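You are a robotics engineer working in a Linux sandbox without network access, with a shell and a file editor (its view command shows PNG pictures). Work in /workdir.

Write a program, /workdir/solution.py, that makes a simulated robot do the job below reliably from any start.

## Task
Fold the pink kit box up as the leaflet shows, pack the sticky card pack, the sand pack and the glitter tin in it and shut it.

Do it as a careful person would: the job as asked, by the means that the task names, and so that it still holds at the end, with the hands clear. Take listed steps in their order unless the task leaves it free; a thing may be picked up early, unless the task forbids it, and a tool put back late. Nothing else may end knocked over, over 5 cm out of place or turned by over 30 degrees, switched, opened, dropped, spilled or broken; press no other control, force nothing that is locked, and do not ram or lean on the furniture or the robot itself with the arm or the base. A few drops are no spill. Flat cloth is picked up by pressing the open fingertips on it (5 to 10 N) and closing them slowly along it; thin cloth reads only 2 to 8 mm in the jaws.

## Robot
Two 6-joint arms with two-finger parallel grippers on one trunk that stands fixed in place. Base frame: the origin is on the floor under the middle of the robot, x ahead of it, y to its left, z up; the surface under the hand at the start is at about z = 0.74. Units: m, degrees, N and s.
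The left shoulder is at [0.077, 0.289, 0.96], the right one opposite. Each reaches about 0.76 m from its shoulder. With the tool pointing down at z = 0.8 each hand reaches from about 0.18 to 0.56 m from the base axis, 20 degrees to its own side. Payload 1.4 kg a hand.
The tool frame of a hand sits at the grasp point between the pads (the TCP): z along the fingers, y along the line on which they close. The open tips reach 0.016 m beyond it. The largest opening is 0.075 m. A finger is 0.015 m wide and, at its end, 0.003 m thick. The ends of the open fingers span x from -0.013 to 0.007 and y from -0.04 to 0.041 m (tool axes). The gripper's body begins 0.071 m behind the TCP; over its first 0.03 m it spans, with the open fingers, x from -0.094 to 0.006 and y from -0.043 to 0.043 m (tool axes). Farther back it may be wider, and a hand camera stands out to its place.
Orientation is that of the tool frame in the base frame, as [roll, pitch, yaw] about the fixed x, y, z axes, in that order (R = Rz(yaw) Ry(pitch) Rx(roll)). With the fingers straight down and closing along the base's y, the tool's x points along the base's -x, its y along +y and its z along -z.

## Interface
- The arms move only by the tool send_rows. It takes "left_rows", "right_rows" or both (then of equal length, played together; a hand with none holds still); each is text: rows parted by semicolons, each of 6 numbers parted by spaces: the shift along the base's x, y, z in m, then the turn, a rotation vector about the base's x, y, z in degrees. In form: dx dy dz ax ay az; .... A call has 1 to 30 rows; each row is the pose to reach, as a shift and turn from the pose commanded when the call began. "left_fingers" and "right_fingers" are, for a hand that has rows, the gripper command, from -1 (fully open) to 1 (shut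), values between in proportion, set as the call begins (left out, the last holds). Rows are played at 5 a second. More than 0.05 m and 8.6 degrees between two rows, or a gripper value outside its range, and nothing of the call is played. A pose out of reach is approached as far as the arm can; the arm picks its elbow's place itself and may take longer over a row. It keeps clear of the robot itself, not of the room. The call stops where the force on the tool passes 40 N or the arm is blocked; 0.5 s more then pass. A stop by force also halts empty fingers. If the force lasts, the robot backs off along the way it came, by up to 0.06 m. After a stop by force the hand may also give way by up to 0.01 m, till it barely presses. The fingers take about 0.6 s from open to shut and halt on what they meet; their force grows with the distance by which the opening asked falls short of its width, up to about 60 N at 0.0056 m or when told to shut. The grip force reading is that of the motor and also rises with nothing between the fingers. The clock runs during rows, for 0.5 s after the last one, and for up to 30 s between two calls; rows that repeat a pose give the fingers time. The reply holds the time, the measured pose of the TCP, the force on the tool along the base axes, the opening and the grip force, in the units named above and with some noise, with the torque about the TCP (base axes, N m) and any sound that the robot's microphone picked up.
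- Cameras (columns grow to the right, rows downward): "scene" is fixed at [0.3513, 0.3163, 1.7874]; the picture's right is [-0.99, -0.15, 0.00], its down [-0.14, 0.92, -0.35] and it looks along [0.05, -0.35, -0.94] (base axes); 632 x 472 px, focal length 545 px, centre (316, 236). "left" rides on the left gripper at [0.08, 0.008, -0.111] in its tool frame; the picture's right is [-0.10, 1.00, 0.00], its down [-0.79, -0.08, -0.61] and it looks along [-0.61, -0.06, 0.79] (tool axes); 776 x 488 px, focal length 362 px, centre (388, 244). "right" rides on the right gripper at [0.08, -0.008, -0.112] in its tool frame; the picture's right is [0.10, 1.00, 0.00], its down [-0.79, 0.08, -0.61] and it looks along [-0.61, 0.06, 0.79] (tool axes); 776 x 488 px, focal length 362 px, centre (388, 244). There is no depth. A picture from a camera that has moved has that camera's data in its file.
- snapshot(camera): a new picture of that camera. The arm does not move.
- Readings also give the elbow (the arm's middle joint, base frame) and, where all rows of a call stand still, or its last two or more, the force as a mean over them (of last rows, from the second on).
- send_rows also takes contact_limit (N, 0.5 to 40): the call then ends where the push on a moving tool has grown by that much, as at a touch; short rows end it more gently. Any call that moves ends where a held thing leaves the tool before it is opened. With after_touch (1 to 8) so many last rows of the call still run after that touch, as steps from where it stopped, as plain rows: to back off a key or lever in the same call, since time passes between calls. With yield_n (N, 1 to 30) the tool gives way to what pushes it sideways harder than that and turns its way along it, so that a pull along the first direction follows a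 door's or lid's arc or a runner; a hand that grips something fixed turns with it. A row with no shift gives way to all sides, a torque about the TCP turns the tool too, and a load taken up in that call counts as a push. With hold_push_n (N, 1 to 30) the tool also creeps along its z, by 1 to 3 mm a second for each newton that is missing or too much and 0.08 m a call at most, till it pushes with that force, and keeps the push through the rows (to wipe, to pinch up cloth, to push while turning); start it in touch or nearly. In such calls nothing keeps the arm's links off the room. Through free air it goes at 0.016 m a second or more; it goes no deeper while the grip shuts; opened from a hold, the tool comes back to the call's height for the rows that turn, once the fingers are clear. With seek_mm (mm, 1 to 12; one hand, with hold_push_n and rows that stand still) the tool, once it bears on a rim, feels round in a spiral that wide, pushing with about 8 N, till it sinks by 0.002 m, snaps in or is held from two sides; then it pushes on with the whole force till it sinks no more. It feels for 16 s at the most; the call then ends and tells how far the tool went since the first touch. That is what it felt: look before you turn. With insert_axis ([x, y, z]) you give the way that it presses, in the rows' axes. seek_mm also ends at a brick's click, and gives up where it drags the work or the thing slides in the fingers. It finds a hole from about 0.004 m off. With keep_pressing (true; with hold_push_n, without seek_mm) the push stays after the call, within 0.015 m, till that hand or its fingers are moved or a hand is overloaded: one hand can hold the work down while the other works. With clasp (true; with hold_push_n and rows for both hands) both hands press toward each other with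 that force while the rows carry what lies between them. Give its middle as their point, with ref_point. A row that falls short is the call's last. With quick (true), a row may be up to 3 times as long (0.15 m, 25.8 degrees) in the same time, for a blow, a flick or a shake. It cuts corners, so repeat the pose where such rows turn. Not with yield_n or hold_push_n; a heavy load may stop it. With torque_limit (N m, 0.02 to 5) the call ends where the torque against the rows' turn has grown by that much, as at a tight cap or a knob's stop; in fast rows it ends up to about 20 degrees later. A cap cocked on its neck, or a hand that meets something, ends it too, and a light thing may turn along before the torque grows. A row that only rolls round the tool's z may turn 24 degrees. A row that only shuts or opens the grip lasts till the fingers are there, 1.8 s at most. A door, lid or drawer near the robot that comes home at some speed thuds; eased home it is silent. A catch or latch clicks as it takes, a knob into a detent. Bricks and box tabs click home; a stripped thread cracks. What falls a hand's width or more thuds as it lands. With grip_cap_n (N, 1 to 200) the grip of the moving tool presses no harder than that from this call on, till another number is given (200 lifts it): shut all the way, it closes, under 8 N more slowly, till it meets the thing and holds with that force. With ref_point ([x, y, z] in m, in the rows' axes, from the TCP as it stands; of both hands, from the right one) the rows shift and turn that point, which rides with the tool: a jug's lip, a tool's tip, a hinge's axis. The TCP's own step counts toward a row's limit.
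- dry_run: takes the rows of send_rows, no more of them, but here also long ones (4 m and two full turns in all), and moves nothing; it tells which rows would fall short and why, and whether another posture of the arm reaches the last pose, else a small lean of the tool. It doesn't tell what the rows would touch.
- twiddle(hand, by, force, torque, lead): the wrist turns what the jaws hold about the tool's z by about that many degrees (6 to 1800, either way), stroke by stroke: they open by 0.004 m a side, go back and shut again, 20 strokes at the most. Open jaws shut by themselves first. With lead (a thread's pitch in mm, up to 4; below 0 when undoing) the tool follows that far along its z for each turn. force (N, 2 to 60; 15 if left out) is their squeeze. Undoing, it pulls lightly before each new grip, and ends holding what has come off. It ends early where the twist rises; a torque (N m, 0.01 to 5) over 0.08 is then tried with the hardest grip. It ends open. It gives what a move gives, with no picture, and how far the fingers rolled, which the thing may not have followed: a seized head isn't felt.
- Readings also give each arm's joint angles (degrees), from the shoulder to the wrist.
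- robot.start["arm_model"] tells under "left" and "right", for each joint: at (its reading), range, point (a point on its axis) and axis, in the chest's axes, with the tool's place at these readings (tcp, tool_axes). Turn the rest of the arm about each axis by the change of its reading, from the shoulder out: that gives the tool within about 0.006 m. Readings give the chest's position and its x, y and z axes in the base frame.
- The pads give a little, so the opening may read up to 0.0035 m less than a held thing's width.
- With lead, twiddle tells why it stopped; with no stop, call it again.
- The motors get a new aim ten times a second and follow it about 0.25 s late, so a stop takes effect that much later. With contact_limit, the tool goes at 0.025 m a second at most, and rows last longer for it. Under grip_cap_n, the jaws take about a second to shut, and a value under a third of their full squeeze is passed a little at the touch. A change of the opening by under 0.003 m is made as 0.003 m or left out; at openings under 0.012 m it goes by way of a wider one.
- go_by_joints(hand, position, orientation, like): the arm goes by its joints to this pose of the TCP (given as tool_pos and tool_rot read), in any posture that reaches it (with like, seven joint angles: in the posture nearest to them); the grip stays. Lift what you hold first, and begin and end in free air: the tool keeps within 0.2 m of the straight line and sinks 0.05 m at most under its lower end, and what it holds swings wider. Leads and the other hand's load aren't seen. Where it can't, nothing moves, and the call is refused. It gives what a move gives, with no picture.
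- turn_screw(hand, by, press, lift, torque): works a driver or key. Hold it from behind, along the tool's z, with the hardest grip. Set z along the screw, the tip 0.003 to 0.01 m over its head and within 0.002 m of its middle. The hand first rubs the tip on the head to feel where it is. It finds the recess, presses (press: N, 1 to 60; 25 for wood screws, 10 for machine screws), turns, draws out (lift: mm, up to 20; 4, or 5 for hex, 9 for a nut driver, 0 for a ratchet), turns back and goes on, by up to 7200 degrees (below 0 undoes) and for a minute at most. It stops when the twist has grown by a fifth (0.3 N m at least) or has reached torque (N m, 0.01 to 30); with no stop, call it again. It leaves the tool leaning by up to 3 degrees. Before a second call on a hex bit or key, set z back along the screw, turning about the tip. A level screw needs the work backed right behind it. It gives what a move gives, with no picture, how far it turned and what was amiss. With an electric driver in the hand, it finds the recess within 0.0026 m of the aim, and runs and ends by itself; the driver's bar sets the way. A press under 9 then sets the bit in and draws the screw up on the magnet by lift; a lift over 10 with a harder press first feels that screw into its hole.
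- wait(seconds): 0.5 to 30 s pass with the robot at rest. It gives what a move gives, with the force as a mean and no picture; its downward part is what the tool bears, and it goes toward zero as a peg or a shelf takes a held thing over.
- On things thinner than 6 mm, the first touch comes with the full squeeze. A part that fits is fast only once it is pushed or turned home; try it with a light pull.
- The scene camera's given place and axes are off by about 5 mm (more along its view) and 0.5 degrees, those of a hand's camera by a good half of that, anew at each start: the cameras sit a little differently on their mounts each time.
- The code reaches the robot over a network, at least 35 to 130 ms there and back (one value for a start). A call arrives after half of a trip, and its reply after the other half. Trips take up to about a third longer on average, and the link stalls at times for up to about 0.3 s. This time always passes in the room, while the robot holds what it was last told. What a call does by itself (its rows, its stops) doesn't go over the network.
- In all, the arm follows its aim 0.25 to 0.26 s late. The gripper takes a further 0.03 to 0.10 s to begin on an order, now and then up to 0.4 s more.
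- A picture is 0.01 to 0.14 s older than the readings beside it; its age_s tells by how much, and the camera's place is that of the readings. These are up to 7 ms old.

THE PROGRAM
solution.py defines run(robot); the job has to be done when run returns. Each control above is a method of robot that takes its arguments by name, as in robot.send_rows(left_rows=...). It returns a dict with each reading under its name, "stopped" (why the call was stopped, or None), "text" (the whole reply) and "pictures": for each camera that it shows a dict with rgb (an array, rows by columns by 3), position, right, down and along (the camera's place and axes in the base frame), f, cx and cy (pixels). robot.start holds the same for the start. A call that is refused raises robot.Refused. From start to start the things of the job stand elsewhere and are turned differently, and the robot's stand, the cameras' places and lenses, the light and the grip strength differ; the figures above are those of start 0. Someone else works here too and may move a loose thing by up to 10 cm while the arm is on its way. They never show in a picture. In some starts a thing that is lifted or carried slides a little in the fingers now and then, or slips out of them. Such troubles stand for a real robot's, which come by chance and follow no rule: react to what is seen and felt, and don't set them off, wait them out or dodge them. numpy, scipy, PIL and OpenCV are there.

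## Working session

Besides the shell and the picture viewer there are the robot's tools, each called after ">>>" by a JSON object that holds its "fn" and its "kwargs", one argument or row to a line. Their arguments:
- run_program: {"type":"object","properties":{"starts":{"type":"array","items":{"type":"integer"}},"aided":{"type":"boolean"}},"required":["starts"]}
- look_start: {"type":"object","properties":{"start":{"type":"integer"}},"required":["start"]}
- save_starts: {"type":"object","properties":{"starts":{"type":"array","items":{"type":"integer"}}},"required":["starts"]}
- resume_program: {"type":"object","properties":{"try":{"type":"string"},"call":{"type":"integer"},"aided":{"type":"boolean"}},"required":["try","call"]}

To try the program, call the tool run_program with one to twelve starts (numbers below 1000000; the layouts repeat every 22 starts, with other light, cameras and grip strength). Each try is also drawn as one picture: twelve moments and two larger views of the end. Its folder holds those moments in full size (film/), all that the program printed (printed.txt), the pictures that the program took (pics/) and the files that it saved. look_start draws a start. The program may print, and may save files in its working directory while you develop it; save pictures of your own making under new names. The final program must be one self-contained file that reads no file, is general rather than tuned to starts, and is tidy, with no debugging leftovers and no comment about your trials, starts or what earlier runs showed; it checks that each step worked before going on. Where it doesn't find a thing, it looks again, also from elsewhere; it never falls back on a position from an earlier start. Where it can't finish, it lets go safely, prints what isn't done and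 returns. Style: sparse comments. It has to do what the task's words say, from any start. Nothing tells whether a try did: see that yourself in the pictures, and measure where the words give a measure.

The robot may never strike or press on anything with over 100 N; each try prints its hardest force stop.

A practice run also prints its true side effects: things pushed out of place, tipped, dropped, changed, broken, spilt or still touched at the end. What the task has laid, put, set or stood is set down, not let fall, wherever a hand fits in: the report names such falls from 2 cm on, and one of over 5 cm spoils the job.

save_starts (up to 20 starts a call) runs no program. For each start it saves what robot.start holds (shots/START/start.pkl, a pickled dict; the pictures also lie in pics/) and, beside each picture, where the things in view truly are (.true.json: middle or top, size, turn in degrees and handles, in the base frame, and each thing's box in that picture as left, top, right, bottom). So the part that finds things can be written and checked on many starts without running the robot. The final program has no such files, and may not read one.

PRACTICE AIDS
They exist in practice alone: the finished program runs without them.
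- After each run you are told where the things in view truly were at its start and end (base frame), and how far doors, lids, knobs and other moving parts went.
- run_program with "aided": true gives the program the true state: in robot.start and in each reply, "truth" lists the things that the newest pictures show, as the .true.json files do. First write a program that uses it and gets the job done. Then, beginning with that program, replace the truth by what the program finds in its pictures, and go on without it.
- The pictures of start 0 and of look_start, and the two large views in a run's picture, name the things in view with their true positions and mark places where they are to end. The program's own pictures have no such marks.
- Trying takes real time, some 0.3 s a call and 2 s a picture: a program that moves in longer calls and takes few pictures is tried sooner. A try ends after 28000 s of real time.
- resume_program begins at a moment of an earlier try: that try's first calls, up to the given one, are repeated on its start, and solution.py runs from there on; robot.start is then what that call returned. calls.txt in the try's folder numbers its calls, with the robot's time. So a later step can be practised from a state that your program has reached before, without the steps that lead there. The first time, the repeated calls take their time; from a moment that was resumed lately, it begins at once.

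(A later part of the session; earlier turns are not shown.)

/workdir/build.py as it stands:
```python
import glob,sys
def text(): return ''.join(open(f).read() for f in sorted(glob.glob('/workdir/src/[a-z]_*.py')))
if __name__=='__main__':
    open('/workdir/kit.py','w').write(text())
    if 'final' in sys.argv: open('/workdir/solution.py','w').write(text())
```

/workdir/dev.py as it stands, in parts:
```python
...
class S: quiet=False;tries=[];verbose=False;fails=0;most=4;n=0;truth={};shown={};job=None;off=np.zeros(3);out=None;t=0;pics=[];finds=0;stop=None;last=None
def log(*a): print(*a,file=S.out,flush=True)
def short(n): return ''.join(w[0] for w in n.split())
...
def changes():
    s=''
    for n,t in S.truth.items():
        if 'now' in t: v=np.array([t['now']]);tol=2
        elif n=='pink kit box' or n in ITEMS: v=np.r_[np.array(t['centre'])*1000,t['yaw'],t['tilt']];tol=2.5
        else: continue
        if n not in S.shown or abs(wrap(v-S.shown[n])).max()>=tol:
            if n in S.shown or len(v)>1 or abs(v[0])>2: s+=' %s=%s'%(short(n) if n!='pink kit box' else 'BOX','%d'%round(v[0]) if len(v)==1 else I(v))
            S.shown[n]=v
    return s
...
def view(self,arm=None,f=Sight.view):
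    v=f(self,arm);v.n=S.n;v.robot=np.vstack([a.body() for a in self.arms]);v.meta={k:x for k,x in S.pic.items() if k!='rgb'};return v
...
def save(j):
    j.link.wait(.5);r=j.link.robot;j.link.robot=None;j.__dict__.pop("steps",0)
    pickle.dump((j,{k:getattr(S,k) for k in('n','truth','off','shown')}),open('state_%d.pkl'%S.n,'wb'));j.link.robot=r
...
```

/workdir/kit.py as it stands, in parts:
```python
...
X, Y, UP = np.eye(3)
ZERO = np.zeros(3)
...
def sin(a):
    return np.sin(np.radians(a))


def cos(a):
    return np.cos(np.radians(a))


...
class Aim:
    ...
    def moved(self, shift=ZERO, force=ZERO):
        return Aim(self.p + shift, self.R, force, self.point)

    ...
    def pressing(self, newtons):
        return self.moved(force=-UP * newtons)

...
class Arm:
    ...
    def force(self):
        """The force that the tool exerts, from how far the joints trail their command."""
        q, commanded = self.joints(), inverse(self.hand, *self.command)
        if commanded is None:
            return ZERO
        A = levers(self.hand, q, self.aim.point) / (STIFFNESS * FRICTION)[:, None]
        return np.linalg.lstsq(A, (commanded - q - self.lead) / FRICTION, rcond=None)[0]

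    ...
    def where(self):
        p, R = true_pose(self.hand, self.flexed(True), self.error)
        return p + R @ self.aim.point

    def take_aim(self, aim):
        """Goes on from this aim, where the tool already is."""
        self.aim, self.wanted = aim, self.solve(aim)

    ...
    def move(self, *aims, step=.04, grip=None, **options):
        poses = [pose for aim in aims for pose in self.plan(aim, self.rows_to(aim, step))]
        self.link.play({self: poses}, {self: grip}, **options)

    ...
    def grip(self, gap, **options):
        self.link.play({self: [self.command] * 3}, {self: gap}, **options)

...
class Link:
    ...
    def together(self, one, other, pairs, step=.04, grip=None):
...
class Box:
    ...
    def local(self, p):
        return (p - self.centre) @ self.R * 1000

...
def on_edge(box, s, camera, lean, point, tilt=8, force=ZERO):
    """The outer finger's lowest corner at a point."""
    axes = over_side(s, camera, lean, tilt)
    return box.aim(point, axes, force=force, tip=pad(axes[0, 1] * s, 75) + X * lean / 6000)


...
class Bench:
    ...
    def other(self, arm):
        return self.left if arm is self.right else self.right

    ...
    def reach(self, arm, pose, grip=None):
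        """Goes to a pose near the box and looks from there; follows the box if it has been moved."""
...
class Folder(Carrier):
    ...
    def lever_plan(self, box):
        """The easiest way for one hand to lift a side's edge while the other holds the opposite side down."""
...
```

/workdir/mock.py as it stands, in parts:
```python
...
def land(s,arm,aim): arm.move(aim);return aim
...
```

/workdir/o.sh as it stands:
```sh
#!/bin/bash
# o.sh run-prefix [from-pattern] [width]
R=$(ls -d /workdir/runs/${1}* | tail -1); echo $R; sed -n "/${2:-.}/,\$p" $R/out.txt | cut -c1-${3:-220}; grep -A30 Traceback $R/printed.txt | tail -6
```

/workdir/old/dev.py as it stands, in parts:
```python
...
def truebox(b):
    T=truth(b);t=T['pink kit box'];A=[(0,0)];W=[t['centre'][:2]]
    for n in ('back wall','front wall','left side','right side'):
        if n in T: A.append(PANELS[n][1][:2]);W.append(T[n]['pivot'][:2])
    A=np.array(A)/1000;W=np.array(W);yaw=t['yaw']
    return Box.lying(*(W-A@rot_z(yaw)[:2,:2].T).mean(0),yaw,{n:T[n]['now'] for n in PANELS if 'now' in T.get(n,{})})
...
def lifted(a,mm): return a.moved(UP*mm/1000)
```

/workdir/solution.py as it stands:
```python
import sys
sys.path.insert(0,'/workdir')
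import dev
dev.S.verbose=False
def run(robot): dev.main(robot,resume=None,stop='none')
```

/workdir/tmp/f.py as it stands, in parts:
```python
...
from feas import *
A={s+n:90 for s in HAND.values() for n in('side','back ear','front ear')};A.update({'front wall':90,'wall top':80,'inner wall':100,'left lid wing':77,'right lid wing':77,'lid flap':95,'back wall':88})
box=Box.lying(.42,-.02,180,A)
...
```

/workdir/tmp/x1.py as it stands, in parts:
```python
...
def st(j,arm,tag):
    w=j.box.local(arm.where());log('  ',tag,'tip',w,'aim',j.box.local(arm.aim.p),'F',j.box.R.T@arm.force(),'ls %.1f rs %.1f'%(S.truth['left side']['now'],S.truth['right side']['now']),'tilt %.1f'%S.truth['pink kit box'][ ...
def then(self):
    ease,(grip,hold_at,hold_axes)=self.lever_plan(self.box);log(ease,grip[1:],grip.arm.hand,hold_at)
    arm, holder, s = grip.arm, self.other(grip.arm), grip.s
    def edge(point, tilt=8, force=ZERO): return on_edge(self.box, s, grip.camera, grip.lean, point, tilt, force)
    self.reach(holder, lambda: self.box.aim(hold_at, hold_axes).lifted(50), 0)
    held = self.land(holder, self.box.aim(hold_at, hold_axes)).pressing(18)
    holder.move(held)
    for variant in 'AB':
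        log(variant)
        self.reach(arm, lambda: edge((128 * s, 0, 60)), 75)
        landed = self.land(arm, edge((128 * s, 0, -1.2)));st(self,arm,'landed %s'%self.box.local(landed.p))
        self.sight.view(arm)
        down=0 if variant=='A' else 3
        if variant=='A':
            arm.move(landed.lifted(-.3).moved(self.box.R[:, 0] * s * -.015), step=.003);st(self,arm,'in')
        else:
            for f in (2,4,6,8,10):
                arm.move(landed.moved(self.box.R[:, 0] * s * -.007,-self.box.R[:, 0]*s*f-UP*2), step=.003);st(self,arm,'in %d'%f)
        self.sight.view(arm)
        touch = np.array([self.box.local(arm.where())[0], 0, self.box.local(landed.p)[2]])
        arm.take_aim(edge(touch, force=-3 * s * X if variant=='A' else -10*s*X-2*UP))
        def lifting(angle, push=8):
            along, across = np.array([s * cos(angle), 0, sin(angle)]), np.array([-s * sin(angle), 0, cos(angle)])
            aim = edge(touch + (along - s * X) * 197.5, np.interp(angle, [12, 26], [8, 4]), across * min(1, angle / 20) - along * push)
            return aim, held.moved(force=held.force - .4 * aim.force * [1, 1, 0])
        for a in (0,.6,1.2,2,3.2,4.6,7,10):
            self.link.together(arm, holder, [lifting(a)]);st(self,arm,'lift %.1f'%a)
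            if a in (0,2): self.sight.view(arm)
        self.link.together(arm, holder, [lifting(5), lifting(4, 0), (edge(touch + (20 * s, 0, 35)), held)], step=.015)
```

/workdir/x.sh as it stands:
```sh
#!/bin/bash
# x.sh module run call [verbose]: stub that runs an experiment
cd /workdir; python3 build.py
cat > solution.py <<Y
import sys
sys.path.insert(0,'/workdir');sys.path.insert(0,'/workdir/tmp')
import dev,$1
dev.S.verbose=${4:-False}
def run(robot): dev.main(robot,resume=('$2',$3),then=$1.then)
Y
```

```bash
cd /workdir && cat > tmp/x4.py <<'E'
import dev
from dev import *
def st(j,arm,tag):
    h=j.other(arm);T=S.truth
    w=j.box.local(arm.where());log('  ',tag,'tip',w,'aim',j.box.local(arm.aim.p),'F',j.box.R.T@arm.force(),'H',j.box.local(h.where()),j.box.R.T@h.force(),*['%s %.1f'%(short(n),T[n]['now']) for n in('left side','right side','back wall','left lid wing','right lid wing')],'tilt %.1f'%T['pink kit box']['tilt'],j.box.local(np.array(T['pink kit box']['centre'])+S.off))
def then(self):
    S.quiet=True
    ease,(grip,hold_at,hold_axes)=self.lever_plan(self.box);log(ease,grip[1:],grip.arm.hand,hold_at,hold_axes)
    arm, holder, s = grip.arm, self.other(grip.arm), grip.s
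    def edge(point, tilt=8, force=ZERO): return on_edge(self.box, s, grip.camera, grip.lean, point, tilt, force)
    self.reach(holder, lambda: self.box.aim(hold_at, hold_axes).lifted(50), 0)
    held = self.land(holder, self.box.aim(hold_at, hold_axes)).pressing(18)
    holder.move(held)
    save(self);log('saved',S.n)
    for variant in 'AB':
        log(variant)
        self.reach(arm, lambda: edge((128 * s, 0, 60)), 75)
        self.sight.view()
        landed = self.land(arm, edge((128 * s, 0, -1.2)));st(self,arm,'landed %s'%self.box.local(landed.p))
        inwards = -s * self.box.R[:, 0]
        arm.move(*[landed.moved(inwards * .007, inwards * push - 2.5 * UP) for push in (2, 4, 6, 8, 8)], step=.003);st(self,arm,'in')
        touch = np.array([self.box.local(arm.where())[0], 0, self.box.local(landed.p)[2]])
        arm.take_aim(edge(touch, force=-8 * s * X - 2.5 * UP))
        def lifting(angle, push=8):
            along, across = np.array([s * cos(angle), 0, sin(angle)]), np.array([-s * sin(angle), 0, cos(angle)])
            aim = edge(touch + (along - s * X) * 197.5, np.interp(angle, [12, 26], [8, 4]), across * min(1, angle / 20) - along * push)
            return aim, held.moved(force=held.force - .4 * aim.force * [1, 1, 0])
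        groups=[[0],[.6,1.2,2,3.2,4.6,7],[9.4,11.75],[14],[16.5]] if variant=='A' else [[a] for a in (0,.6,1.2,2,3.2,4.6,7,9.4,11.75,14,16.5,19,21,23.6,26)]
        for g in groups:
            self.link.together(arm, holder, map(lifting,g));st(self,arm,'lift %.1f'%g[-1])
        self.link.together(arm, holder, [lifting(12), lifting(10, 0), (edge(touch + (20 * s, 0, 35)), held)], step=.015)
E
./x.sh x4 080_start10 158
```

```text
(no output)
```

>>> {"fn": "resume_program", "kwargs": {
  "try": "080_start10",
  "call": 158,
  "aided": true
}}

```text
start 10: the program ran to its end; ended at 301 s after 48 calls; force stops 0; side effects: kit box right side is still touched; picture: runs/081_start10/film.png
truly, at the start (base frame, m): pink kit box middle [0.395, -0.048, 0.741], turned 69.0 degrees; sticky card pack middle [0.284, -0.226, 0.748], turned 124.0 degrees; pink kit box inside top [0.393, -0.048, 0.743], turned 69.0 degrees; sand pack middle [0.308, 0.267, 0.749], turned -37.0 degrees; glitter tin middle [0.645, 0.271, 0.749], turned -159.0 degrees; pink kit box left back ear middle [0.274, -0.107, 0.741], turned to 0.0 degrees (shut 90.0, open 0.0); pink kit box left side middle [0.359, -0.141, 0.741], turned to -0.0 degrees (shut 90.0, open 0.0); pink kit box right back ear middle [0.346, 0.077, 0.741], turned to 0.0 degrees (shut 90.0, open 0.0); pink kit box right lid wing middle [0.259, 0.1, 0.741], turned to 0.0 degrees (shut 90.0, open 0.0); pink kit box back wall middle [0.31, -0.015, 0.741], turned to -0.0 degrees (shut 90.0, open 0.0); pink kit box left lid wing middle [0.194, -0.065, 0.741], turned to 0.0 degrees (shut 90.0, open 0.0); pink kit box lid middle [0.229, 0.017, 0.741], turned to -0.0 degrees (shut 90.0, open 0.0); pink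 kit box right side middle [0.431, 0.044, 0.741], turned to -0.0 degrees (shut 90.0, open 0.0); pink kit box left front ear middle [0.447, -0.175, 0.741], turned to -0.0 degrees (shut 90.0, open 0.0); pink kit box front wall middle [0.481, -0.082, 0.741], turned to -0.0 degrees (shut 90.0, open 0.0); pink kit box wall top middle [0.505, -0.091, 0.741], turned to -0.0 degrees (shut 90.0, open 0.0)
truly, at the end (base frame, m): pink kit box middle [0.395, -0.049, 0.742], turned 69.0 degrees; sticky card pack middle [0.338, -0.456, 0.748], turned 124.0 degrees; pink kit box inside top [0.394, -0.048, 0.743], turned 69.0 degrees; sand pack middle [0.301, 0.388, 0.749], turned -38.0 degrees; glitter tin middle [0.411, 0.378, 0.749], turned -159.0 degrees; pink kit box right side middle [0.431, 0.044, 0.741], turned to 0.1 degrees (shut 90.0, open 0.0); pink kit box left side middle [0.359, -0.141, 0.742], turned to -0.4 degrees (shut 90.0, open 0.0); pink kit box right back ear middle [0.346, 0.076, 0.742], turned to 0.1 degrees (shut 90.0, open 0.0); pink kit box right front ear middle [0.519, 0.009, 0.742], turned to 0.0 degrees (shut 90.0, open 0.0); pink kit box left back ear middle [0.275, -0.108, 0.742], turned to 0.0 degrees (shut 90.0, open 0.0); pink kit box left front ear middle [0.447, -0.175, 0.742], turned to 0.0 degrees (shut 90.0, open 0.0); pink kit box back wall middle [0.31, -0.016, 0.742], turned to 0.0 degrees (shut 90.0, open 0.0); pink kit box front wall middle [0.481, -0.082, 0.742], turned to 0.3 degrees (shut 90.0, open 0.0); pink kit box wall top middle [0.505, -0.091, 0.742], turned to -0.1 degrees (shut 90.0, open 0.0); pink kit box inner wall middle [0.529, -0.101, 0.742], turned to -0.0 degrees (shut 90.0, open 0.0); pink kit box right lid wing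 middle [0.259, 0.099, 0.742], turned to 0.5 degrees (shut 90.0, open 0.0)
truly, parts that move: pink kit box left back ear turns from 90 (shut) to 0 (open) degrees: 0 at the start, 0 to 0 on the way, 0 at the end; pink kit box left side turns from 90 (shut) to 0 (open) degrees: -0 at the start, -0.4 to 7.8 on the way, -0.4 at the end; pink kit box right back ear turns from 90 (shut) to 0 (open) degrees: 0 at the start, 0 to 0.1 on the way, 0.1 at the end; pink kit box right lid wing turns from 90 (shut) to 0 (open) degrees: 0 at the start, 0 to 3.5 on the way, 0.5 at the end; pink kit box back wall turns from 90 (shut) to 0 (open) degrees: -0 at the start, -0 to 3.6 on the way, 0 at the end; pink kit box left lid wing turns from 90 (shut) to 0 (open) degrees: 0 at the start, 0 to 0 on the way, 0 at the end; pink kit box lid turns from 90 (shut) to 0 (open) degrees: -0 at the start, -0 to -0 on the way, -0 at the end; pink kit box right side turns from 90 (shut) to 0 (open) degrees: -0 at the start, -0 to 13.8 on the way, 0.1 at the end
```

```bash
cd /workdir && ./o.sh 081 . 260
```

```text
/workdir/runs/081_start10
13.67217227474926 (-1, 1, 0, 0) right [93.  -0.   1.2] [[-0.7  0.7 -0.1]
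 [ 0.6  0.7 -0.3]
 [-0.1 -0.3 -1. ]]
#160 look l 0.91 moved[-1 4] -0.5 err[-1 2] -1  
saved 166
A
#169 look rl 0.91 moved[1 -1] 0.9 err[1 1] -0  
   landed [-128.    0.    1.] tip [-128.4    1.1    0.7] aim [-128.     0.    -4.7] F [  0.4   0.2 -12.5] H [90.  -0.4  3.5] [ -0.4  -0.3 -20.9] ls -0.0 rs -0.0 bw 0.0 llw 0.0 rlw 0.0 tilt 0.0 [-0.8 -1.2 -0.2]
   in tip [-120.9   -0.7    3.4] aim [-121.   -0.    1.] F [  7.4  -0.1 -11.5] H [90.1 -0.3  3.5] [ -0.5  -0.5 -21.8] ls -0.0 rs 0.2 bw 0.1 llw 0.0 rlw 0.0 tilt 0.0 [-0.8 -1.2  0.8]
   lift 0.0 tip [-120.8   -0.7    2.5] aim [-120.9    0.     1. ] F [ 7.4 -0.4 -3.9] H [90.3 -0.4  3.8] [ -3.9  -0.6 -22.2] ls -0.0 rs -0.0 bw 0.0 llw 0.0 rlw 0.0 tilt 0.0 [ 0.1 -0.8  0.8]
   lift 7.0 tip [-119.5   -1.1   24.5] aim [-119.4   -0.    25. ] F [ 7.6 -0.2  0.7] H [90.4 -0.4  3.7] [ -3.8  -0.5 -21.3] ls 1.5 rs 6.0 bw 1.9 llw 0.0 rlw 0.4 tilt 6.0 [ 0.1 -0.8  7.8]
   lift 11.8 tip [-116.8   -1.4   41.3] aim [-116.7   -0.    41.2] F [ 7.6 -0.1 -1. ] H [90.2 -0.3  3.5] [ -3.6  -0.3 -20.7] ls 3.1 rs 10.6 bw 3.0 llw 0.0 rlw 0.8 tilt 11.0 [ 1.4 -1.4 14.8]
   lift 14.0 tip [-115.1   -1.5   49.2] aim [-115.     0.    48.8] F [ 8.   0.5 -3.6] H [90.4 -0.3  3.5] [ -3.7  -0.3 -20.7] ls 4.0 rs 12.6 bw 3.6 llw 0.0 rlw 1.0 tilt 13.0 [ 1.4 -1.4 16.8]
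   lift 16.5 tip [-95.2  -6.7  59.7] aim [-112.7    0.    57.1] F [ 3.4  1.2 -6.7] H [90.1 -0.3  3.5] [ -3.4  -0.3 -20.4] ls 0.0 rs -0.0 bw -0.0 llw 0.0 rlw 1.2 tilt 0.0 [-0.8 -1.2  0.8]
B
#184 look rl 0.89 moved[2 -3] -0.2 err[3 -2] -0  
   landed [-128.     0.     0.6] tip [-129.7    1.1    0.3] aim [-128.     0.    -4.7] F [ 1.2  0.3 -8.6] H [88.6  2.9  3.4] [ -0.2   0.3 -18. ] ls 0.0 rs 0.0 bw 0.0 llw 0.0 rlw 1.2 tilt 0.0 [-2.8  1.6  0.8]
   in tip [-122.8    2.9    2.8] aim [-121.     0.     0.6] F [  7.3  -1.4 -10.1] H [88.7  2.9  3.4] [ -0.3   0.3 -18. ] ls -0.0 rs 0.1 bw 0.0 llw 0.0 rlw 1.2 tilt 0.0 [-2.8  1.6  0.8]
   lift 0.0 tip [-122.9    2.6    2.6] aim [-122.8    0.     0.6] F [ 6.6 -1.6 -7.6] H [88.1  2.9  3.6] [ -3.6  -0.5 -21.7] ls -0.0 rs 0.0 bw 0.0 llw 0.0 rlw 1.2 tilt 0.0 [-2.8  1.6  0.8]
   lift 0.6 tip [-122.7    1.9    3.6] aim [-122.8    0.     2.7] F [ 7.  -0.8 -7.2] H [87.9  3.   3.7] [ -3.8  -0.9 -23.4] ls -0.0 rs 0.3 bw 0.0 llw 0.0 rlw 1.2 tilt 0.0 [-2.8  1.6  0.8]
   lift 1.2 tip [-122.5    1.8    4.8] aim [-122.7    0.     4.8] F [ 6.9 -1.  -4.1] H [88.   3.   3.7] [ -3.9  -0.9 -23.4] ls -0.0 rs 0.7 bw 0.0 llw 0.0 rlw 1.2 tilt 1.0 [-2.8  1.6  1.8]
   lift 2.0 tip [-122.7    2.     8.3] aim [-122.6   -0.     7.5] F [ 7.2 -1.1 -3.7] H [88.   3.   3.7] [ -3.9  -0.9 -23.4] ls -0.0 rs 1.8 bw 0.0 llw 0.0 rlw 1.2 tilt 2.0 [-1.8  2.   2.8]
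   lift 3.2 tip [-122.5    1.7   12. ] aim [-122.5   -0.    11.6] F [ 7.2 -1.1 -1.8] H [88.   3.   3.7] [ -3.9  -0.9 -23.4] ls 0.0 rs 2.8 bw 0.4 llw 0.0 rlw 1.2 tilt 3.0 [-1.8  2.   3.8]
   lift 4.6 tip [-122.1    1.7   16.9] aim [-122.1   -0.    16.5] F [ 7.2 -0.9 -4.3] H [88.   3.   3.7] [ -3.9  -0.9 -23.4] ls 0.5 rs 4.1 bw 0.9 llw 0.0 rlw 1.2 tilt 4.0 [-1.8  2.   5.8]
   lift 7.0 tip [-121.3    1.9   25.2] aim [-121.3    0.    24.7] F [ 7.2 -1.  -3.2] H [88.1  2.9  3.7] [ -3.9  -0.9 -23.7] ls 1.3 rs 6.4 bw 1.7 llw 0.0 rlw 1.2 tilt 6.0 [-1.5  1.1  8.8]
   lift 9.4 tip [-120.3    1.7   32.6] aim [-120.1   -0.    32.9] F [ 7.1 -1.1 -1.2] H [88.1  2.9  3.7] [ -3.9  -0.9 -23.7] ls 2.0 rs 8.4 bw 2.3 llw 0.0 rlw 1.2 tilt 8.0 [-1.5  1.1 11.8]
   lift 11.8 tip [-118.8    1.8   40.6] aim [-118.6   -0.    40.8] F [ 7.1 -1.  -3.7] H [88.1  2.9  3.7] [ -3.9  -0.9 -23.7] ls 2.8 rs 10.5 bw 2.9 llw 0.0 rlw 1.2 tilt 11.0 [-0.5  1.4 13.8]
   lift 14.0 tip [-117.4    1.4   46.7] aim [-116.9    0.    48.4] F [ 7.6 -0.5 -1.4] H [88.1  2.9  3.7] [ -3.9  -0.9 -23.7] ls 3.4 rs 12.2 bw 3.4 llw 0.0 rlw 1.2 tilt 12.0 [-0.5  1.4 16.8]
   lift 16.5 tip [-114.7    1.7   55.5] aim [-114.6   -0.    56.7] F [ 6.9 -0.9 -3.6] H [88.1  2.9  3.6] [ -3.6  -0.7 -22.6] ls 7.8 rs 13.8 bw 3.3 llw 0.0 rlw 3.5 tilt 14.0 [ 0.4  1.8 18.8]
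   lift 19.0 tip [-93.   -4.9  65.3] aim [-112.     0.    64.9] F [ 1.7 -0.3 -1.4] H [87.9  3.   3.8] [ -3.8  -0.9 -23.5] ls -0.4 rs 0.1 bw 0.0 llw 0.0 rlw 0.5 tilt 0.0 [-2.8  1.6  0.8]
   lift 21.0 tip [-84.   -8.4  70.2] aim [-109.6   -0.    71.4] F [-0.2  0.6  4.6] H [87.7  3.1  3.6] [ -3.1  -0.5 -20.9] ls -0.4 rs 0.1 bw 0.0 llw 0.0 rlw 0.5 tilt 0.0 [-2.8  1.6  0.8]
   lift 23.6 tip [-78.1  -7.4  78.9] aim [-106.2   -0.    79.7] F [-1.   0.1  3.1] H [87.6  3.5  3.6] [ -2.5  -0.  -18.3] ls -0.4 rs 0.1 bw 0.0 llw 0.0 rlw 0.5 tilt 0.0 [-2.8  1.6  0.8]
   lift 26.0 tip [-75.3  -8.2  86.7] aim [-102.8   -0.    87.2] F [ 0.1  1.3 -3.4] H [87.8  3.3  3.6] [ -2.7  -0.1 -18.9] ls -0.4 rs 0.1 bw 0.0 llw 0.0 rlw 0.5 tilt 0.0 [-2.8  1.6  0.8]
LEFT None
END t=301 real=60 calls=206 lbe=0 ls=-0 bw=0 llw=0 l=-0 lfe=0 fw=0 rbe=0 rs=0 wt=-0 rlw=0 rfe=0 iw=-0 lf=-0
```

```bash
cd /workdir && ls runs/081_start10/film runs/081_start10/pics | head -40; tail -25 runs/081_start10/calls.txt | cut -c1-100
```

```text
runs/081_start10/film:
00_0s.png
01_20s.png
02_43s.png
03_71s.png
04_96s.png
05_117s.png
06_139s.png
07_166s.png
08_195s.png
09_248s.png
10_280s.png
11_301s.png

runs/081_start10/pics:
190_left.json
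190_left.png
199_right.json
199_right.png
200_left.json
200_left.png
201_scene.json
201_scene.png
215_right.json
215_right.png
216_left.json
216_left.png
217_scene.json
217_scene.png
182 279.6 s send_rows
183 279.7 s snapshot
184 279.9 s snapshot
185 280.4 s snapshot
186 281.4 s send_rows
187 282.2 s send_rows
188 283.0 s send_rows
189 284.4 s send_rows
190 286.5 s send_rows
191 287.4 s send_rows
192 288.2 s send_rows
193 289.1 s send_rows
194 289.9 s send_rows
195 290.8 s send_rows
196 291.6 s send_rows
197 292.4 s send_rows
198 293.3 s send_rows
199 294.1 s send_rows
200 294.9 s send_rows
201 295.7 s send_rows
202 296.7 s send_rows
203 297.5 s send_rows
204 298.3 s send_rows
205 299.1 s send_rows
206 301.4 s send_rows
```

View /workdir/runs/081_start10/film.png

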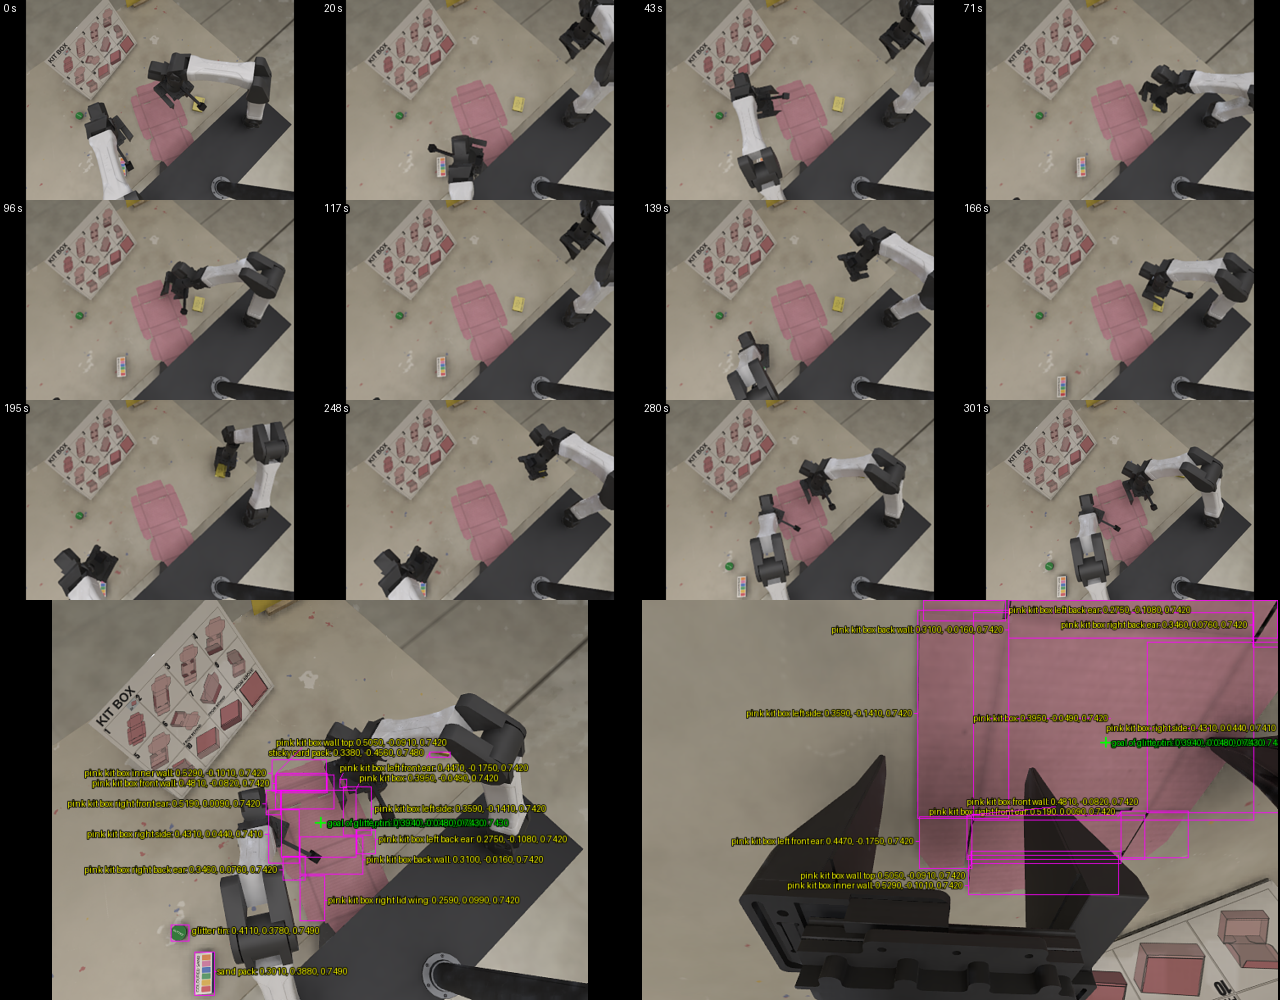

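```bash
cd /workdir && sed -i "s/for variant in 'AB':/for variant in 'B':/; s/st(self,arm,'lift %.1f'%g\[-1\])/st(self,arm,'lift %.1f'%g[-1]);g[-1] in(14,21) and (self.sight.view(holder),self.sight.view(arm),self.sight.view())/" tmp/x4.py && ./x.sh x4 080_start0 212
```

```text
(no output)
```

>>> {"fn": "resume_program", "kwargs": {
  "try": "080_start0",
  "call": 212,
  "aided": true
}}

```text
start 0: the program ran to its end; ended at 355 s after 39 calls; force stops 0; side effects: kit box left side is still touched; picture: runs/082_start0/film.png
truly, at the start (base frame, m): pink kit box middle [0.51, -0.084, 0.741], turned -17.0 degrees; sticky card pack middle [0.283, -0.243, 0.748], turned 75.0 degrees; pink kit box inside top [0.51, -0.083, 0.743], turned -17.0 degrees; sand pack middle [0.356, 0.245, 0.749], turned -153.0 degrees; glitter tin middle [0.323, 0.147, 0.749], turned -90.0 degrees; pink kit box left front ear middle [0.387, -0.145, 0.741], turned to -0.0 degrees (shut 90.0, open 0.0); pink kit box left side middle [0.415, -0.055, 0.741], turned to -0.0 degrees (shut 90.0, open 0.0); pink kit box left back ear middle [0.443, 0.032, 0.741], turned to 0.0 degrees (shut 90.0, open 0.0); pink kit box left lid wing middle [0.479, 0.115, 0.741], turned to 0.0 degrees (shut 90.0, open 0.0); pink kit box front wall middle [0.482, -0.172, 0.741], turned to -0.0 degrees (shut 90.0, open 0.0); pink kit box wall top middle [0.475, -0.197, 0.741], turned to -0.0 degrees (shut 90.0, open 0.0); pink kit box inner wall middle [0.467, -0.221, 0.741], turned to 0.0 degrees (shut 90.0, open 0.0); pink kit box back wall middle [0.537, 0.003, 0.741], turned to -0.0 degrees (shut 90.0, open 0.0); pink kit box lid middle [0.563, 0.086, 0.741], turned to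 0.0 degrees (shut 90.0, open 0.0); pink kit box right front ear middle [0.576, -0.204, 0.741], turned to -0.0 degrees (shut 90.0, open 0.0); pink kit box lid flap middle [0.587, 0.164, 0.741], turned to 0.0 degrees (shut 90.0, open 0.0)
truly, at the end (base frame, m): pink kit box middle [0.364, -0.071, 0.746], turned -54.0 degrees; sticky card pack middle [0.35, -0.445, 0.748], turned 75.0 degrees; pink kit box inside top [0.366, -0.07, 0.747], turned -54.0 degrees; sand pack middle [0.414, 0.388, 0.749], turned -152.0 degrees; pink kit box left side middle [0.306, 0.009, 0.741], turned to 3.0 degrees (shut 90.0, open 0.0); pink kit box right side middle [0.422, -0.152, 0.753], turned to 6.0 degrees (shut 90.0, open 0.0); pink kit box left back ear middle [0.38, 0.062, 0.742], turned to 0.2 degrees (shut 90.0, open 0.0); pink kit box right back ear middle [0.496, -0.098, 0.753], turned to 0.0 degrees (shut 90.0, open 0.0); pink kit box left front ear middle [0.23, -0.046, 0.742], turned to 0.0 degrees (shut 90.0, open 0.0); pink kit box right front ear middle [0.345, -0.207, 0.753], turned to -0.1 degrees (shut 90.0, open 0.0); pink kit box back wall middle [0.439, -0.018, 0.746], turned to 0.1 degrees (shut 90.0, open 0.0); pink kit box front wall middle [0.29, -0.125, 0.746], turned to 1.0 degrees (shut 90.0, open 0.0); pink kit box wall top middle [0.269, -0.14, 0.746], turned to -0.0 degrees (shut 90.0, open 0.0); pink kit box left lid wing middle [0.459, 0.106, 0.742], turned to 1.7 degrees (shut 90.0, open 0.0); pink kit box inner wall middle [0.248, -0.155, 0.747], turned to -0.0 degrees (shut 90.0, open 0.0); pink kit box right lid wing middle [0.563, -0.038, 0.751], turned to 0.0 degrees (shut 90.0, open 0.0)
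truly, parts that move: pink kit box left front ear turns from 90 (shut) to 0 (open) degrees: -0 at the start, -0 to -0 on the way, 0 at the end; pink kit box left side turns from 90 (shut) to 0 (open) degrees: -0 at the start, -0 to 22.5 on the way, 3 at the end; pink kit box left back ear turns from 90 (shut) to 0 (open) degrees: 0 at the start, 0 to 0.2 on the way, 0.2 at the end; pink kit box left lid wing turns from 90 (shut) to 0 (open) degrees: 0 at the start, 0 to 9.9 on the way, 1.7 at the end; pink kit box front wall turns from 90 (shut) to 0 (open) degrees: -0 at the start, -0 to 1.3 on the way, 1 at the end; pink kit box wall top turns from 90 (shut) to 0 (open) degrees: -0 at the start, -0 to -0 on the way, -0 at the end; pink kit box inner wall turns from 90 (shut) to 0 (open) degrees: 0 at the start, 0 to 0 on the way, -0 at the end; pink kit box back wall turns from 90 (shut) to 0 (open) degrees: -0 at the start, -0 to 3.2 on the way, 0.1 at the end
```

```bash
cd /workdir && ./o.sh 082 . 260; ls runs/082*/pics
```

```text
/workdir/runs/082_start0
11.953657170130823 (1, -1, 12, 0) right [-93.    0.    1.2] [[-0.5 -0.8  0. ]
 [-0.7  0.4 -0.6]
 [ 0.5 -0.3 -0.8]]
#214 look l 0.87 moved[0 0] -0.0 err[-1 1] 0  
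saved 220
B
#223 look rl 0.72 moved[1 0] 0.3 err[0 2] -1 lbe-6  
   landed [128.    0.    0.5] tip [126.5  -1.5   0.2] aim [128.    0.   -4.7] F [ 1.4  1.2 -7.5] H [-93.9  -2.4   8.1] [  0.   -0.4 -19.6] ls 1.7 rs 1.2 bw 0.5 llw 0.2 rlw 0.0 tilt 2.0 [-0.4 -2.   2.8]
   in tip [118.3  -0.8   1.3] aim [121.    0.    0.5] F [-6.  -0.2 -2.1] H [-94.   -2.3   8.1] [  0.   -0.4 -19.7] ls 1.7 rs 1.2 bw 0.5 llw 0.2 rlw 0.0 tilt 2.0 [-0.4 -2.   2.8]
   lift 0.0 tip [117.   -0.4   1.3] aim [118.3   0.    0.5] F [-6.7 -0.1 -0.8] H [-94.8  -2.6   8.4] [  3.7   0.2 -19. ] ls 1.7 rs 1.2 bw 0.5 llw 0.2 rlw 0.0 tilt 2.0 [-0.4 -2.   2.8]
   lift 0.6 tip [116.3  -0.7   2.1] aim [118.3  -0.    2.6] F [-6.4 -0.3  1. ] H [-95.4  -2.5   8.4] [  3.9   0.4 -18.7] ls 1.9 rs 1.2 bw 0.6 llw 0.2 rlw 0.0 tilt 2.0 [-1.3 -1.4  2.8]
   lift 1.2 tip [116.1  -0.6   3.8] aim [118.3  -0.    4.6] F [-6.3 -0.5  1.4] H [-95.7  -1.8   8.1] [  3.9  -0.7 -19.7] ls 2.3 rs 1.2 bw 0.7 llw 0.2 rlw 0.0 tilt 2.0 [-1.3 -1.4  3.8]
   lift 2.0 tip [115.8  -0.4   6.9] aim [118.2  -0.    7.4] F [-6.  -0.3 -2.8] H [-96.   -1.8   8.1] [  4.   -0.6 -19.7] ls 3.1 rs 1.2 bw 1.0 llw 0.2 rlw 0.0 tilt 3.0 [-1.3 -1.4  4.8]
   lift 3.2 tip [115.7  -0.   10.3] aim [118.    0.   11.5] F [-6.  -0.5 -2.6] H [-96.   -1.8   8.1] [  4.   -0.6 -19.7] ls 4.1 rs 1.2 bw 1.3 llw 0.2 rlw 0.0 tilt 4.0 [-1.3 -1.4  5.8]
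   lift 4.6 tip [115.1  -0.1  15.3] aim [117.7  -0.   16.3] F [-5.9 -0.6 -1. ] H [-96.   -1.8   8.1] [  4.   -0.6 -19.7] ls 5.6 rs 1.2 bw 1.8 llw 0.4 rlw 0.0 tilt 6.0 [-1.3 -1.4  7.8]
   lift 7.0 tip [114.2  -0.1  23.4] aim [116.8   0.   24.6] F [-6.  -0.6 -0.9] H [-96.1  -1.7   8.1] [  4.   -0.7 -19.7] ls 8.0 rs 1.2 bw 2.4 llw 0.6 rlw 0.0 tilt 8.0 [-2.6 -1.6 10.8]
   lift 9.4 tip [113.1  -0.3  31.5] aim [115.7   0.   32.8] F [-6.1 -0.5 -0.5] H [-96.1  -1.7   8.1] [  4.   -0.7 -19.7] ls 10.4 rs 1.2 bw 3.0 llw 0.8 rlw 0.0 tilt 10.0 [-2.6 -1.6 13.8]
   lift 11.8 tip [111.6  -0.6  38.4] aim [114.2  -0.   40.7] F [-6.4 -0.7  1.8] H [-96.1  -1.7   8.2] [  4.   -0.7 -19.7] ls 12.3 rs 1.9 bw 3.2 llw 1.2 rlw 0.0 tilt 12.0 [-3.5 -1.  16.8]
   lift 14.0 tip [109.5  -0.5  47.2] aim [112.5   0.   48.3] F [-6.3 -0.2 -2.5] H [-96.2  -1.8   8.1] [  4.1  -0.6 -19.6] ls 14.5 rs 3.4 bw 2.5 llw 2.6 rlw 0.0 tilt 15.0 [-4.  -1.8 19.8]
   lift 16.5 tip [107.2  -0.8  55.7] aim [110.2   0.   56.6] F [-6.4 -0.1 -2.1] H [-96.3  -1.7   8.2] [  4.   -0.5 -19.7] ls 16.7 rs 4.9 bw 1.7 llw 4.1 rlw 0.0 tilt 17.0 [-5.4 -2.  22.8]
   lift 19.0 tip [105.1  -1.1  61.8] aim [107.6  -0.   64.8] F [-7.2 -0.5  2.8] H [-96.4  -1.7   8.1] [  4.1  -0.5 -19.5] ls 18.4 rs 6.3 bw 1.2 llw 5.4 rlw 0.0 tilt 18.0 [-5.4 -2.  24.8]
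   lift 21.0 tip [102.6  -0.8  68.3] aim [105.2   0.   71.3] F [-7.1 -0.5  2.4] H [-96.2  -1.7   8.3] [  4.   -0.7 -19.9] ls 20.0 rs 8.1 bw 0.7 llw 7.9 rlw 0.0 tilt 20.0 [-6.8 -2.3 26.8]
   lift 23.6 tip [98.5 -1.2 77. ] aim [101.8  -0.   79.6] F [-6.2 -0.2 -1.5] H [-96.4  -2.1   8.3] [  3.9   0.1 -19.4] ls 21.9 rs 11.5 bw 0.3 llw 9.4 rlw 0.0 tilt 22.0 [-7.6 -1.7 28.8]
   lift 26.0 tip [93.4 -2.  84. ] aim [98.3 -0.  87.1] F [-6.  -0.1  0. ] H [-96.9  -1.9   8.3] [  4.    0.2 -19.1] ls 22.5 rs 19.9 bw 0.0 llw 9.9 rlw 0.0 tilt 23.0 [-8.2 -2.5 29.8]
LEFT None
END t=355 real=44 calls=251 lfe=0 ls=3 fw=1 wt=-0 iw=-0 lbe=0 bw=0 rfe=-0 llw=2 rs=6 l=7 rbe=0 rlw=0 lf=0
249_left.json
249_left.png
257_right.json
257_right.png
258_left.json
258_left.png
259_scene.json
259_scene.png
275_left.json
275_left.png
276_right.json
276_right.png
277_scene.json
277_scene.png
281_left.json
281_left.png
282_right.json
282_right.png
283_scene.json
283_scene.png
```

```bash
cd /workdir && python3 -c "
from PIL import Image
R='runs/082_start0/pics/'
a=[Image.open(R+n+'.png').convert('RGB') for n in('281_left','282_right','283_scene')]
b=Image.open('runs/082_start0/film.png').convert('RGB').crop((0,600,640,1000))
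o=Image.new('RGB',(1552,976));o.paste(a[0],(0,0));o.paste(a[1],(776,0));o.paste(a[2],(0,488));o.paste(b,(776,488));o.save('tmp/a.png')"
```

```text
(no output)
```

View /workdir/tmp/a.png

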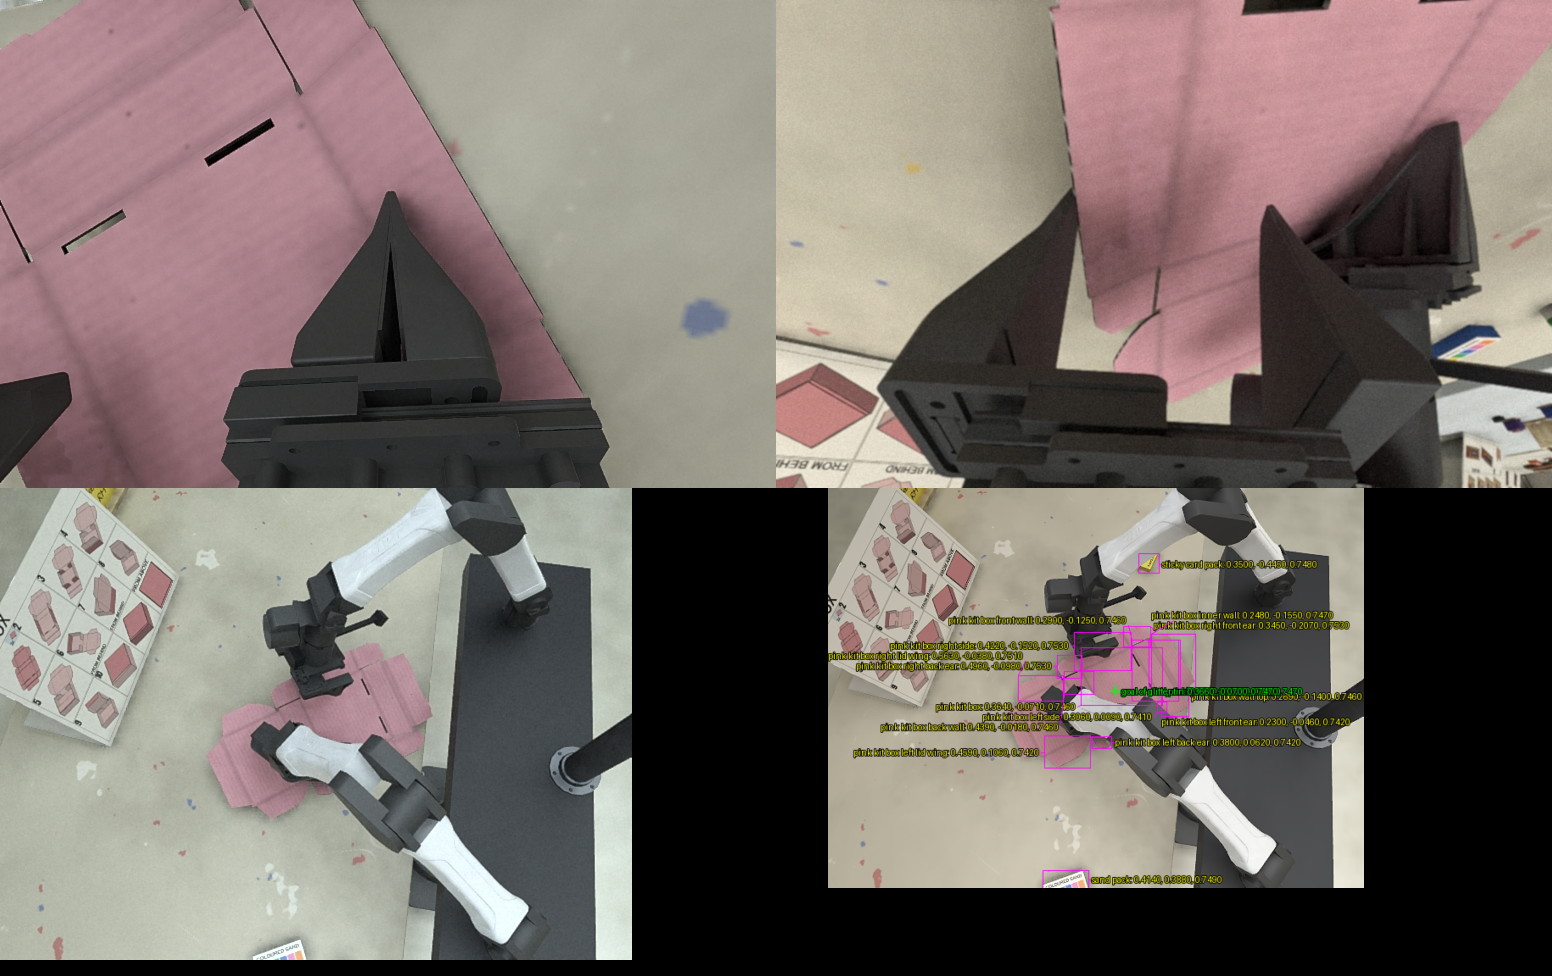

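```bash
cd /workdir && for s in 0 5 17; do ./o.sh 080_start$s "=== #[0-9]* shut" 200 | cut -c1-190; done
```

```text
/workdir/runs/080_start0
=== #729 shut  t=1024 real=1151 [413 -16 179]
#731 look l 0.91 moved[1 2] -0.0 err[0 1] -0  
#739 look rl 0.88 moved[1 2] -0.1 err[1 3] -0  
#740 shut:1806 R e[6 -2 0] F[-3 -4 -1] g0.0 bw=66 l=5
#741 shut:1807 R e[-5 -1 -2] F[2 -1 -3] g66.2 bw=91 l=42
#742 shut:1808 R e[-3 0 -3] F[1 0 0] g66.3 l=54
#745 look l 0.98 moved[-1 -4] 0.1 err[-1 1] -0  
#747 shut:1817 L e[3 3 1] F[-1 -1 5] g42.1 l=64
#749 settle:380>shut L e[1 -1 -3] F[-1 -1 8] g42.1 l=66
#750 shut:1821 L e[3 0 -2] F[-1 1 2] g42.1 R e[0 0 -3] F[0 1 5] g66.2 lf=74
#751 shut:1821 L e[3 4 -2] F[-1 1 0] g42.2 R e[1 0 -3] F[0 0 5] g66.2 lf=97
#752 shut:1821 L e[3 4 -1] F[-2 2 2] g42.3 R e[1 -1 -4] F[0 -1 6] g66.3 lf=111
#753 shut:1821 L e[3 2 -2] F[-1 3 -2] g42.3 R e[1 -1 -4] F[0 -1 6] g66.3 l=74
#754 shut:1821 L e[3 2 -1] F[-1 3 2] g42.2 R e[1 -1 -4] F[0 -1 6] g66.3 l=78
#755 shut:1821 L e[0 5 -2] F[0 -3 2] g42.2 R e[0 0 -3] F[0 0 3] g66.1 BOX=[419 -3 742 -180 0] scp=[440 13 751 1 0] sp=[380 -12 752 91 0] gt=[446 -42 752 -88 0] lf=96
#756 shut:1824 L e[-1 10 0] F[0 -3 -1] g42.1 BOX=[419 1 741 -179 0] scp=[440 17 751 1 0] sp=[380 -7 752 91 0] gt=[447 -38 752 -88 0] l=82
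#757 press_home:1833>shut L e[1 2 -3] F[-1 -1 2] g42.1 BOX=[419 4 741 -179 0] scp=[440 20 751 1 0] gt=[447 -35 752 -88 0] l=91 lf=89
#760 shut:1827 L e[-1 3 -3] F[-1 -2 4] g42.1 lbe=89 bw=87
#765 look slr 0.98 moved[-2 -8] 1.3 err[-3 -1] -1 wt+9  
=== #766 press_lid  t=1077 real=1220 [414 -1 -180]
#768 look l 0.95 moved[2 0] -0.1 err[-1 0] -1 wt+9 iw-9  
#770 press_home:1833>press_lid L e[2 -1 -3] F[-1 0 2] g0.0 l=93 lf=86
#776 look slr 0.97 moved[-2 0] 0.3 err[-3 0] -1 wt+9 iw-9 lf+5  
LEFT []
END t=1092 real=1234 calls=776 lfe=90 ls=89 fw=89 wt=80 iw=99 lbe=89 bw=87 rfe=90 llw=88 rs=89 l=94 rbe=89 rlw=88 lf=86
/workdir/runs/080_start5
=== #640 shut  t=949 real=1022 [417 -18 179]
#642 look l 0.94 moved[2 0] -0.4 err[0 1] -0  
#651 look rl 0.80 moved[2 4] 0.3 err[2 4] 0  
#652 shut:1806 R e[4 -2 1] F[-2 -4 -1] g0.0 l=5 bw=66
#653 shut:1807 R e[-3 0 -2] F[2 -2 -3] g65.6 l=40 bw=91
#654 shut:1808 R e[-3 -1 -3] F[1 -1 -2] g65.6 l=52
#657 look l 0.97 moved[-6 2] -0.4 err[-4 5] -0  
#659 shut:1817 L e[0 4 -1] F[0 -1 5] g42.0 l=63
#662 shut:1821 L e[2 0 -1] F[-1 1 3] g42.2 R e[0 1 -5] F[0 -1 4] g65.6 lf=82 l=67
#663 shut:1821 L e[3 1 -2] F[-1 2 5] g42.2 R e[0 1 -5] F[0 -2 5] g65.8 lf=98 bw=88
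#664 shut:1821 L e[3 1 -2] F[-1 3 3] g42.2 R e[0 1 -5] F[0 -3 5] g65.8 lf=114
#665 shut:1821 L e[2 1 -3] F[-1 3 3] g42.2 R e[0 1 -5] F[0 -3 5] g65.8 lf=117 l=75
#666 shut:1821 L e[2 1 -3] F[-1 3 3] g42.2 R e[0 1 -5] F[0 -3 5] g65.8 l=80
#667 shut:1821 L e[1 4 -2] F[0 -2 2] g42.2 R e[0 1 -4] F[0 0 2] g65.6 BOX=[421 -13 741 180 0] scp=[445 -1 751 180 0] gt=[448 -51 752 42 0] lf=96 l=77
#668 shut:1824 L e[0 8 -1] F[0 -3 7] g42.2 BOX=[421 -7 741 -180 0] scp=[444 5 751 -180 0] sp=[384 -15 752 90 0] gt=[448 -44 752 43 0] lf=94 l=82
#669 press_home:1833>shut L e[0 3 -3] F[0 -2 3] g42.0 scp=[444 8 751 -180 0] lf=91 l=90
#672 shut:1827 L e[-2 1 -3] F[0 -1 6] g42.0 rbe=89
#677 look slr 0.98 moved[3 -10] 2.1 err[-2 1] 1 wt+10 iw-10  
=== #678 press_lid  t=1007 real=1103 [417 -7 -179]
#680 look l 0.94 moved[2 -1] -0.3 err[0 0] 0 wt+10 iw-10  
#682 press_home:1833>press_lid L e[2 0 -2] F[0 0 1] g0.0 lf=87 l=93
#688 look slr 0.97 moved[-2 0] 0.7 err[-2 0] 1 wt+10 iw-10 lf+4  
=== #689 press_lid  t=1024 real=1120 [416 -6 -179]
#691 look l 0.94 moved[2 0] -0.9 err[0 0] 0 wt+10 lf+4 iw-10  
#699 look slr 0.97 moved[-2 0] 0.8 err[-2 0] 1 wt+10 iw-10  
LEFT ['press the lid home']
END t=1040 real=1137 calls=699 rlw=88 lf=86 l=93 rbe=89 bw=87 llw=88 lbe=89 rs=89 ls=89 rfe=90 fw=90 wt=79 iw=100 lfe=90
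/workdir/runs/080_start17
=== #685 shut  t=1036 real=1140 [414 -17 179]
#687 look l 0.89 moved[0 1] 0.1 err[-1 3] -1  
#689 settle:380>land L e[5 2 -1] F[-2 -4 4] g9.9 BOX=[419 -16 741 179 0]
#693 go:1234>reach R e[4 0 0] F[-3 -3 -2] g0.0 iw=97
#695 look rl 0.62 moved[1 2] -0.5 err[1 4] -0  
#696 shut:1806 R e[7 -2 1] F[-4 -4 0] g0.0 wt=83 bw=68 l=4
#697 shut:1807 R e[-4 0 -1] F[2 -3 -4] g65.7 bw=91 l=41
#698 shut:1808 R e[-2 0 -2] F[1 -2 -3] g65.7 l=52
#701 look l 0.94 moved[-5 2] -0.1 err[-5 6] -0  
#703 shut:1817 L e[2 3 4] F[-1 -1 5] g41.7 l=62
#705 settle:380>shut L e[0 -1 -2] F[-1 -1 7] g41.7 l=65
#706 shut:1821 L e[3 -1 -1] F[-2 2 4] g41.7 R e[1 1 -2] F[0 -2 1] g65.7 lf=82
#707 shut:1821 L e[4 0 -2] F[-2 3 5] g41.7 R e[2 1 -2] F[0 -3 3] g66.0 lf=100
#708 shut:1821 L e[3 1 0] F[-1 4 -4] g42.0 R e[2 1 -2] F[0 -4 2] g66.0 l=67 lf=118
#709 shut:1821 L e[3 1 -1] F[-1 3 -1] g42.0 R e[2 1 -2] F[0 -4 2] g66.0 bw=88 l=73
#710 shut:1821 L e[3 1 -2] F[-1 2 4] g42.0 R e[2 1 -2] F[0 -4 2] g66.0 l=79
#711 shut:1821 L e[1 4 -3] F[0 -3 5] g41.7 R e[2 0 -2] F[0 0 2] g65.7 BOX=[419 -12 741 179 0] sp=[381 -18 752 -90 0] bw=90 lf=97
#712 shut:1824 L e[-2 6 -2] F[0 -3 9] g41.7 scp=[445 2 751 179 0] gt=[446 -51 752 -33 0] l=82
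#713 press_home:1833>shut L e[-1 1 -1] F[0 -1 -1] g41.7 l=90 lf=90
#716 shut:1827 L e[-3 0 -3] F[0 -1 7] g41.7 bw=87 rbe=89
#721 look slr 0.96 moved[2 -3] 0.2 err[-3 1] -0 bw+8 wt+5 l-7  
LEFT []
END t=1090 real=1216 calls=721 lfe=90 ls=89 fw=89 wt=84 iw=95 lbe=89 bw=87 rfe=90 rs=89 llw=88 l=90 lf=89 rlw=88 rbe=89
```

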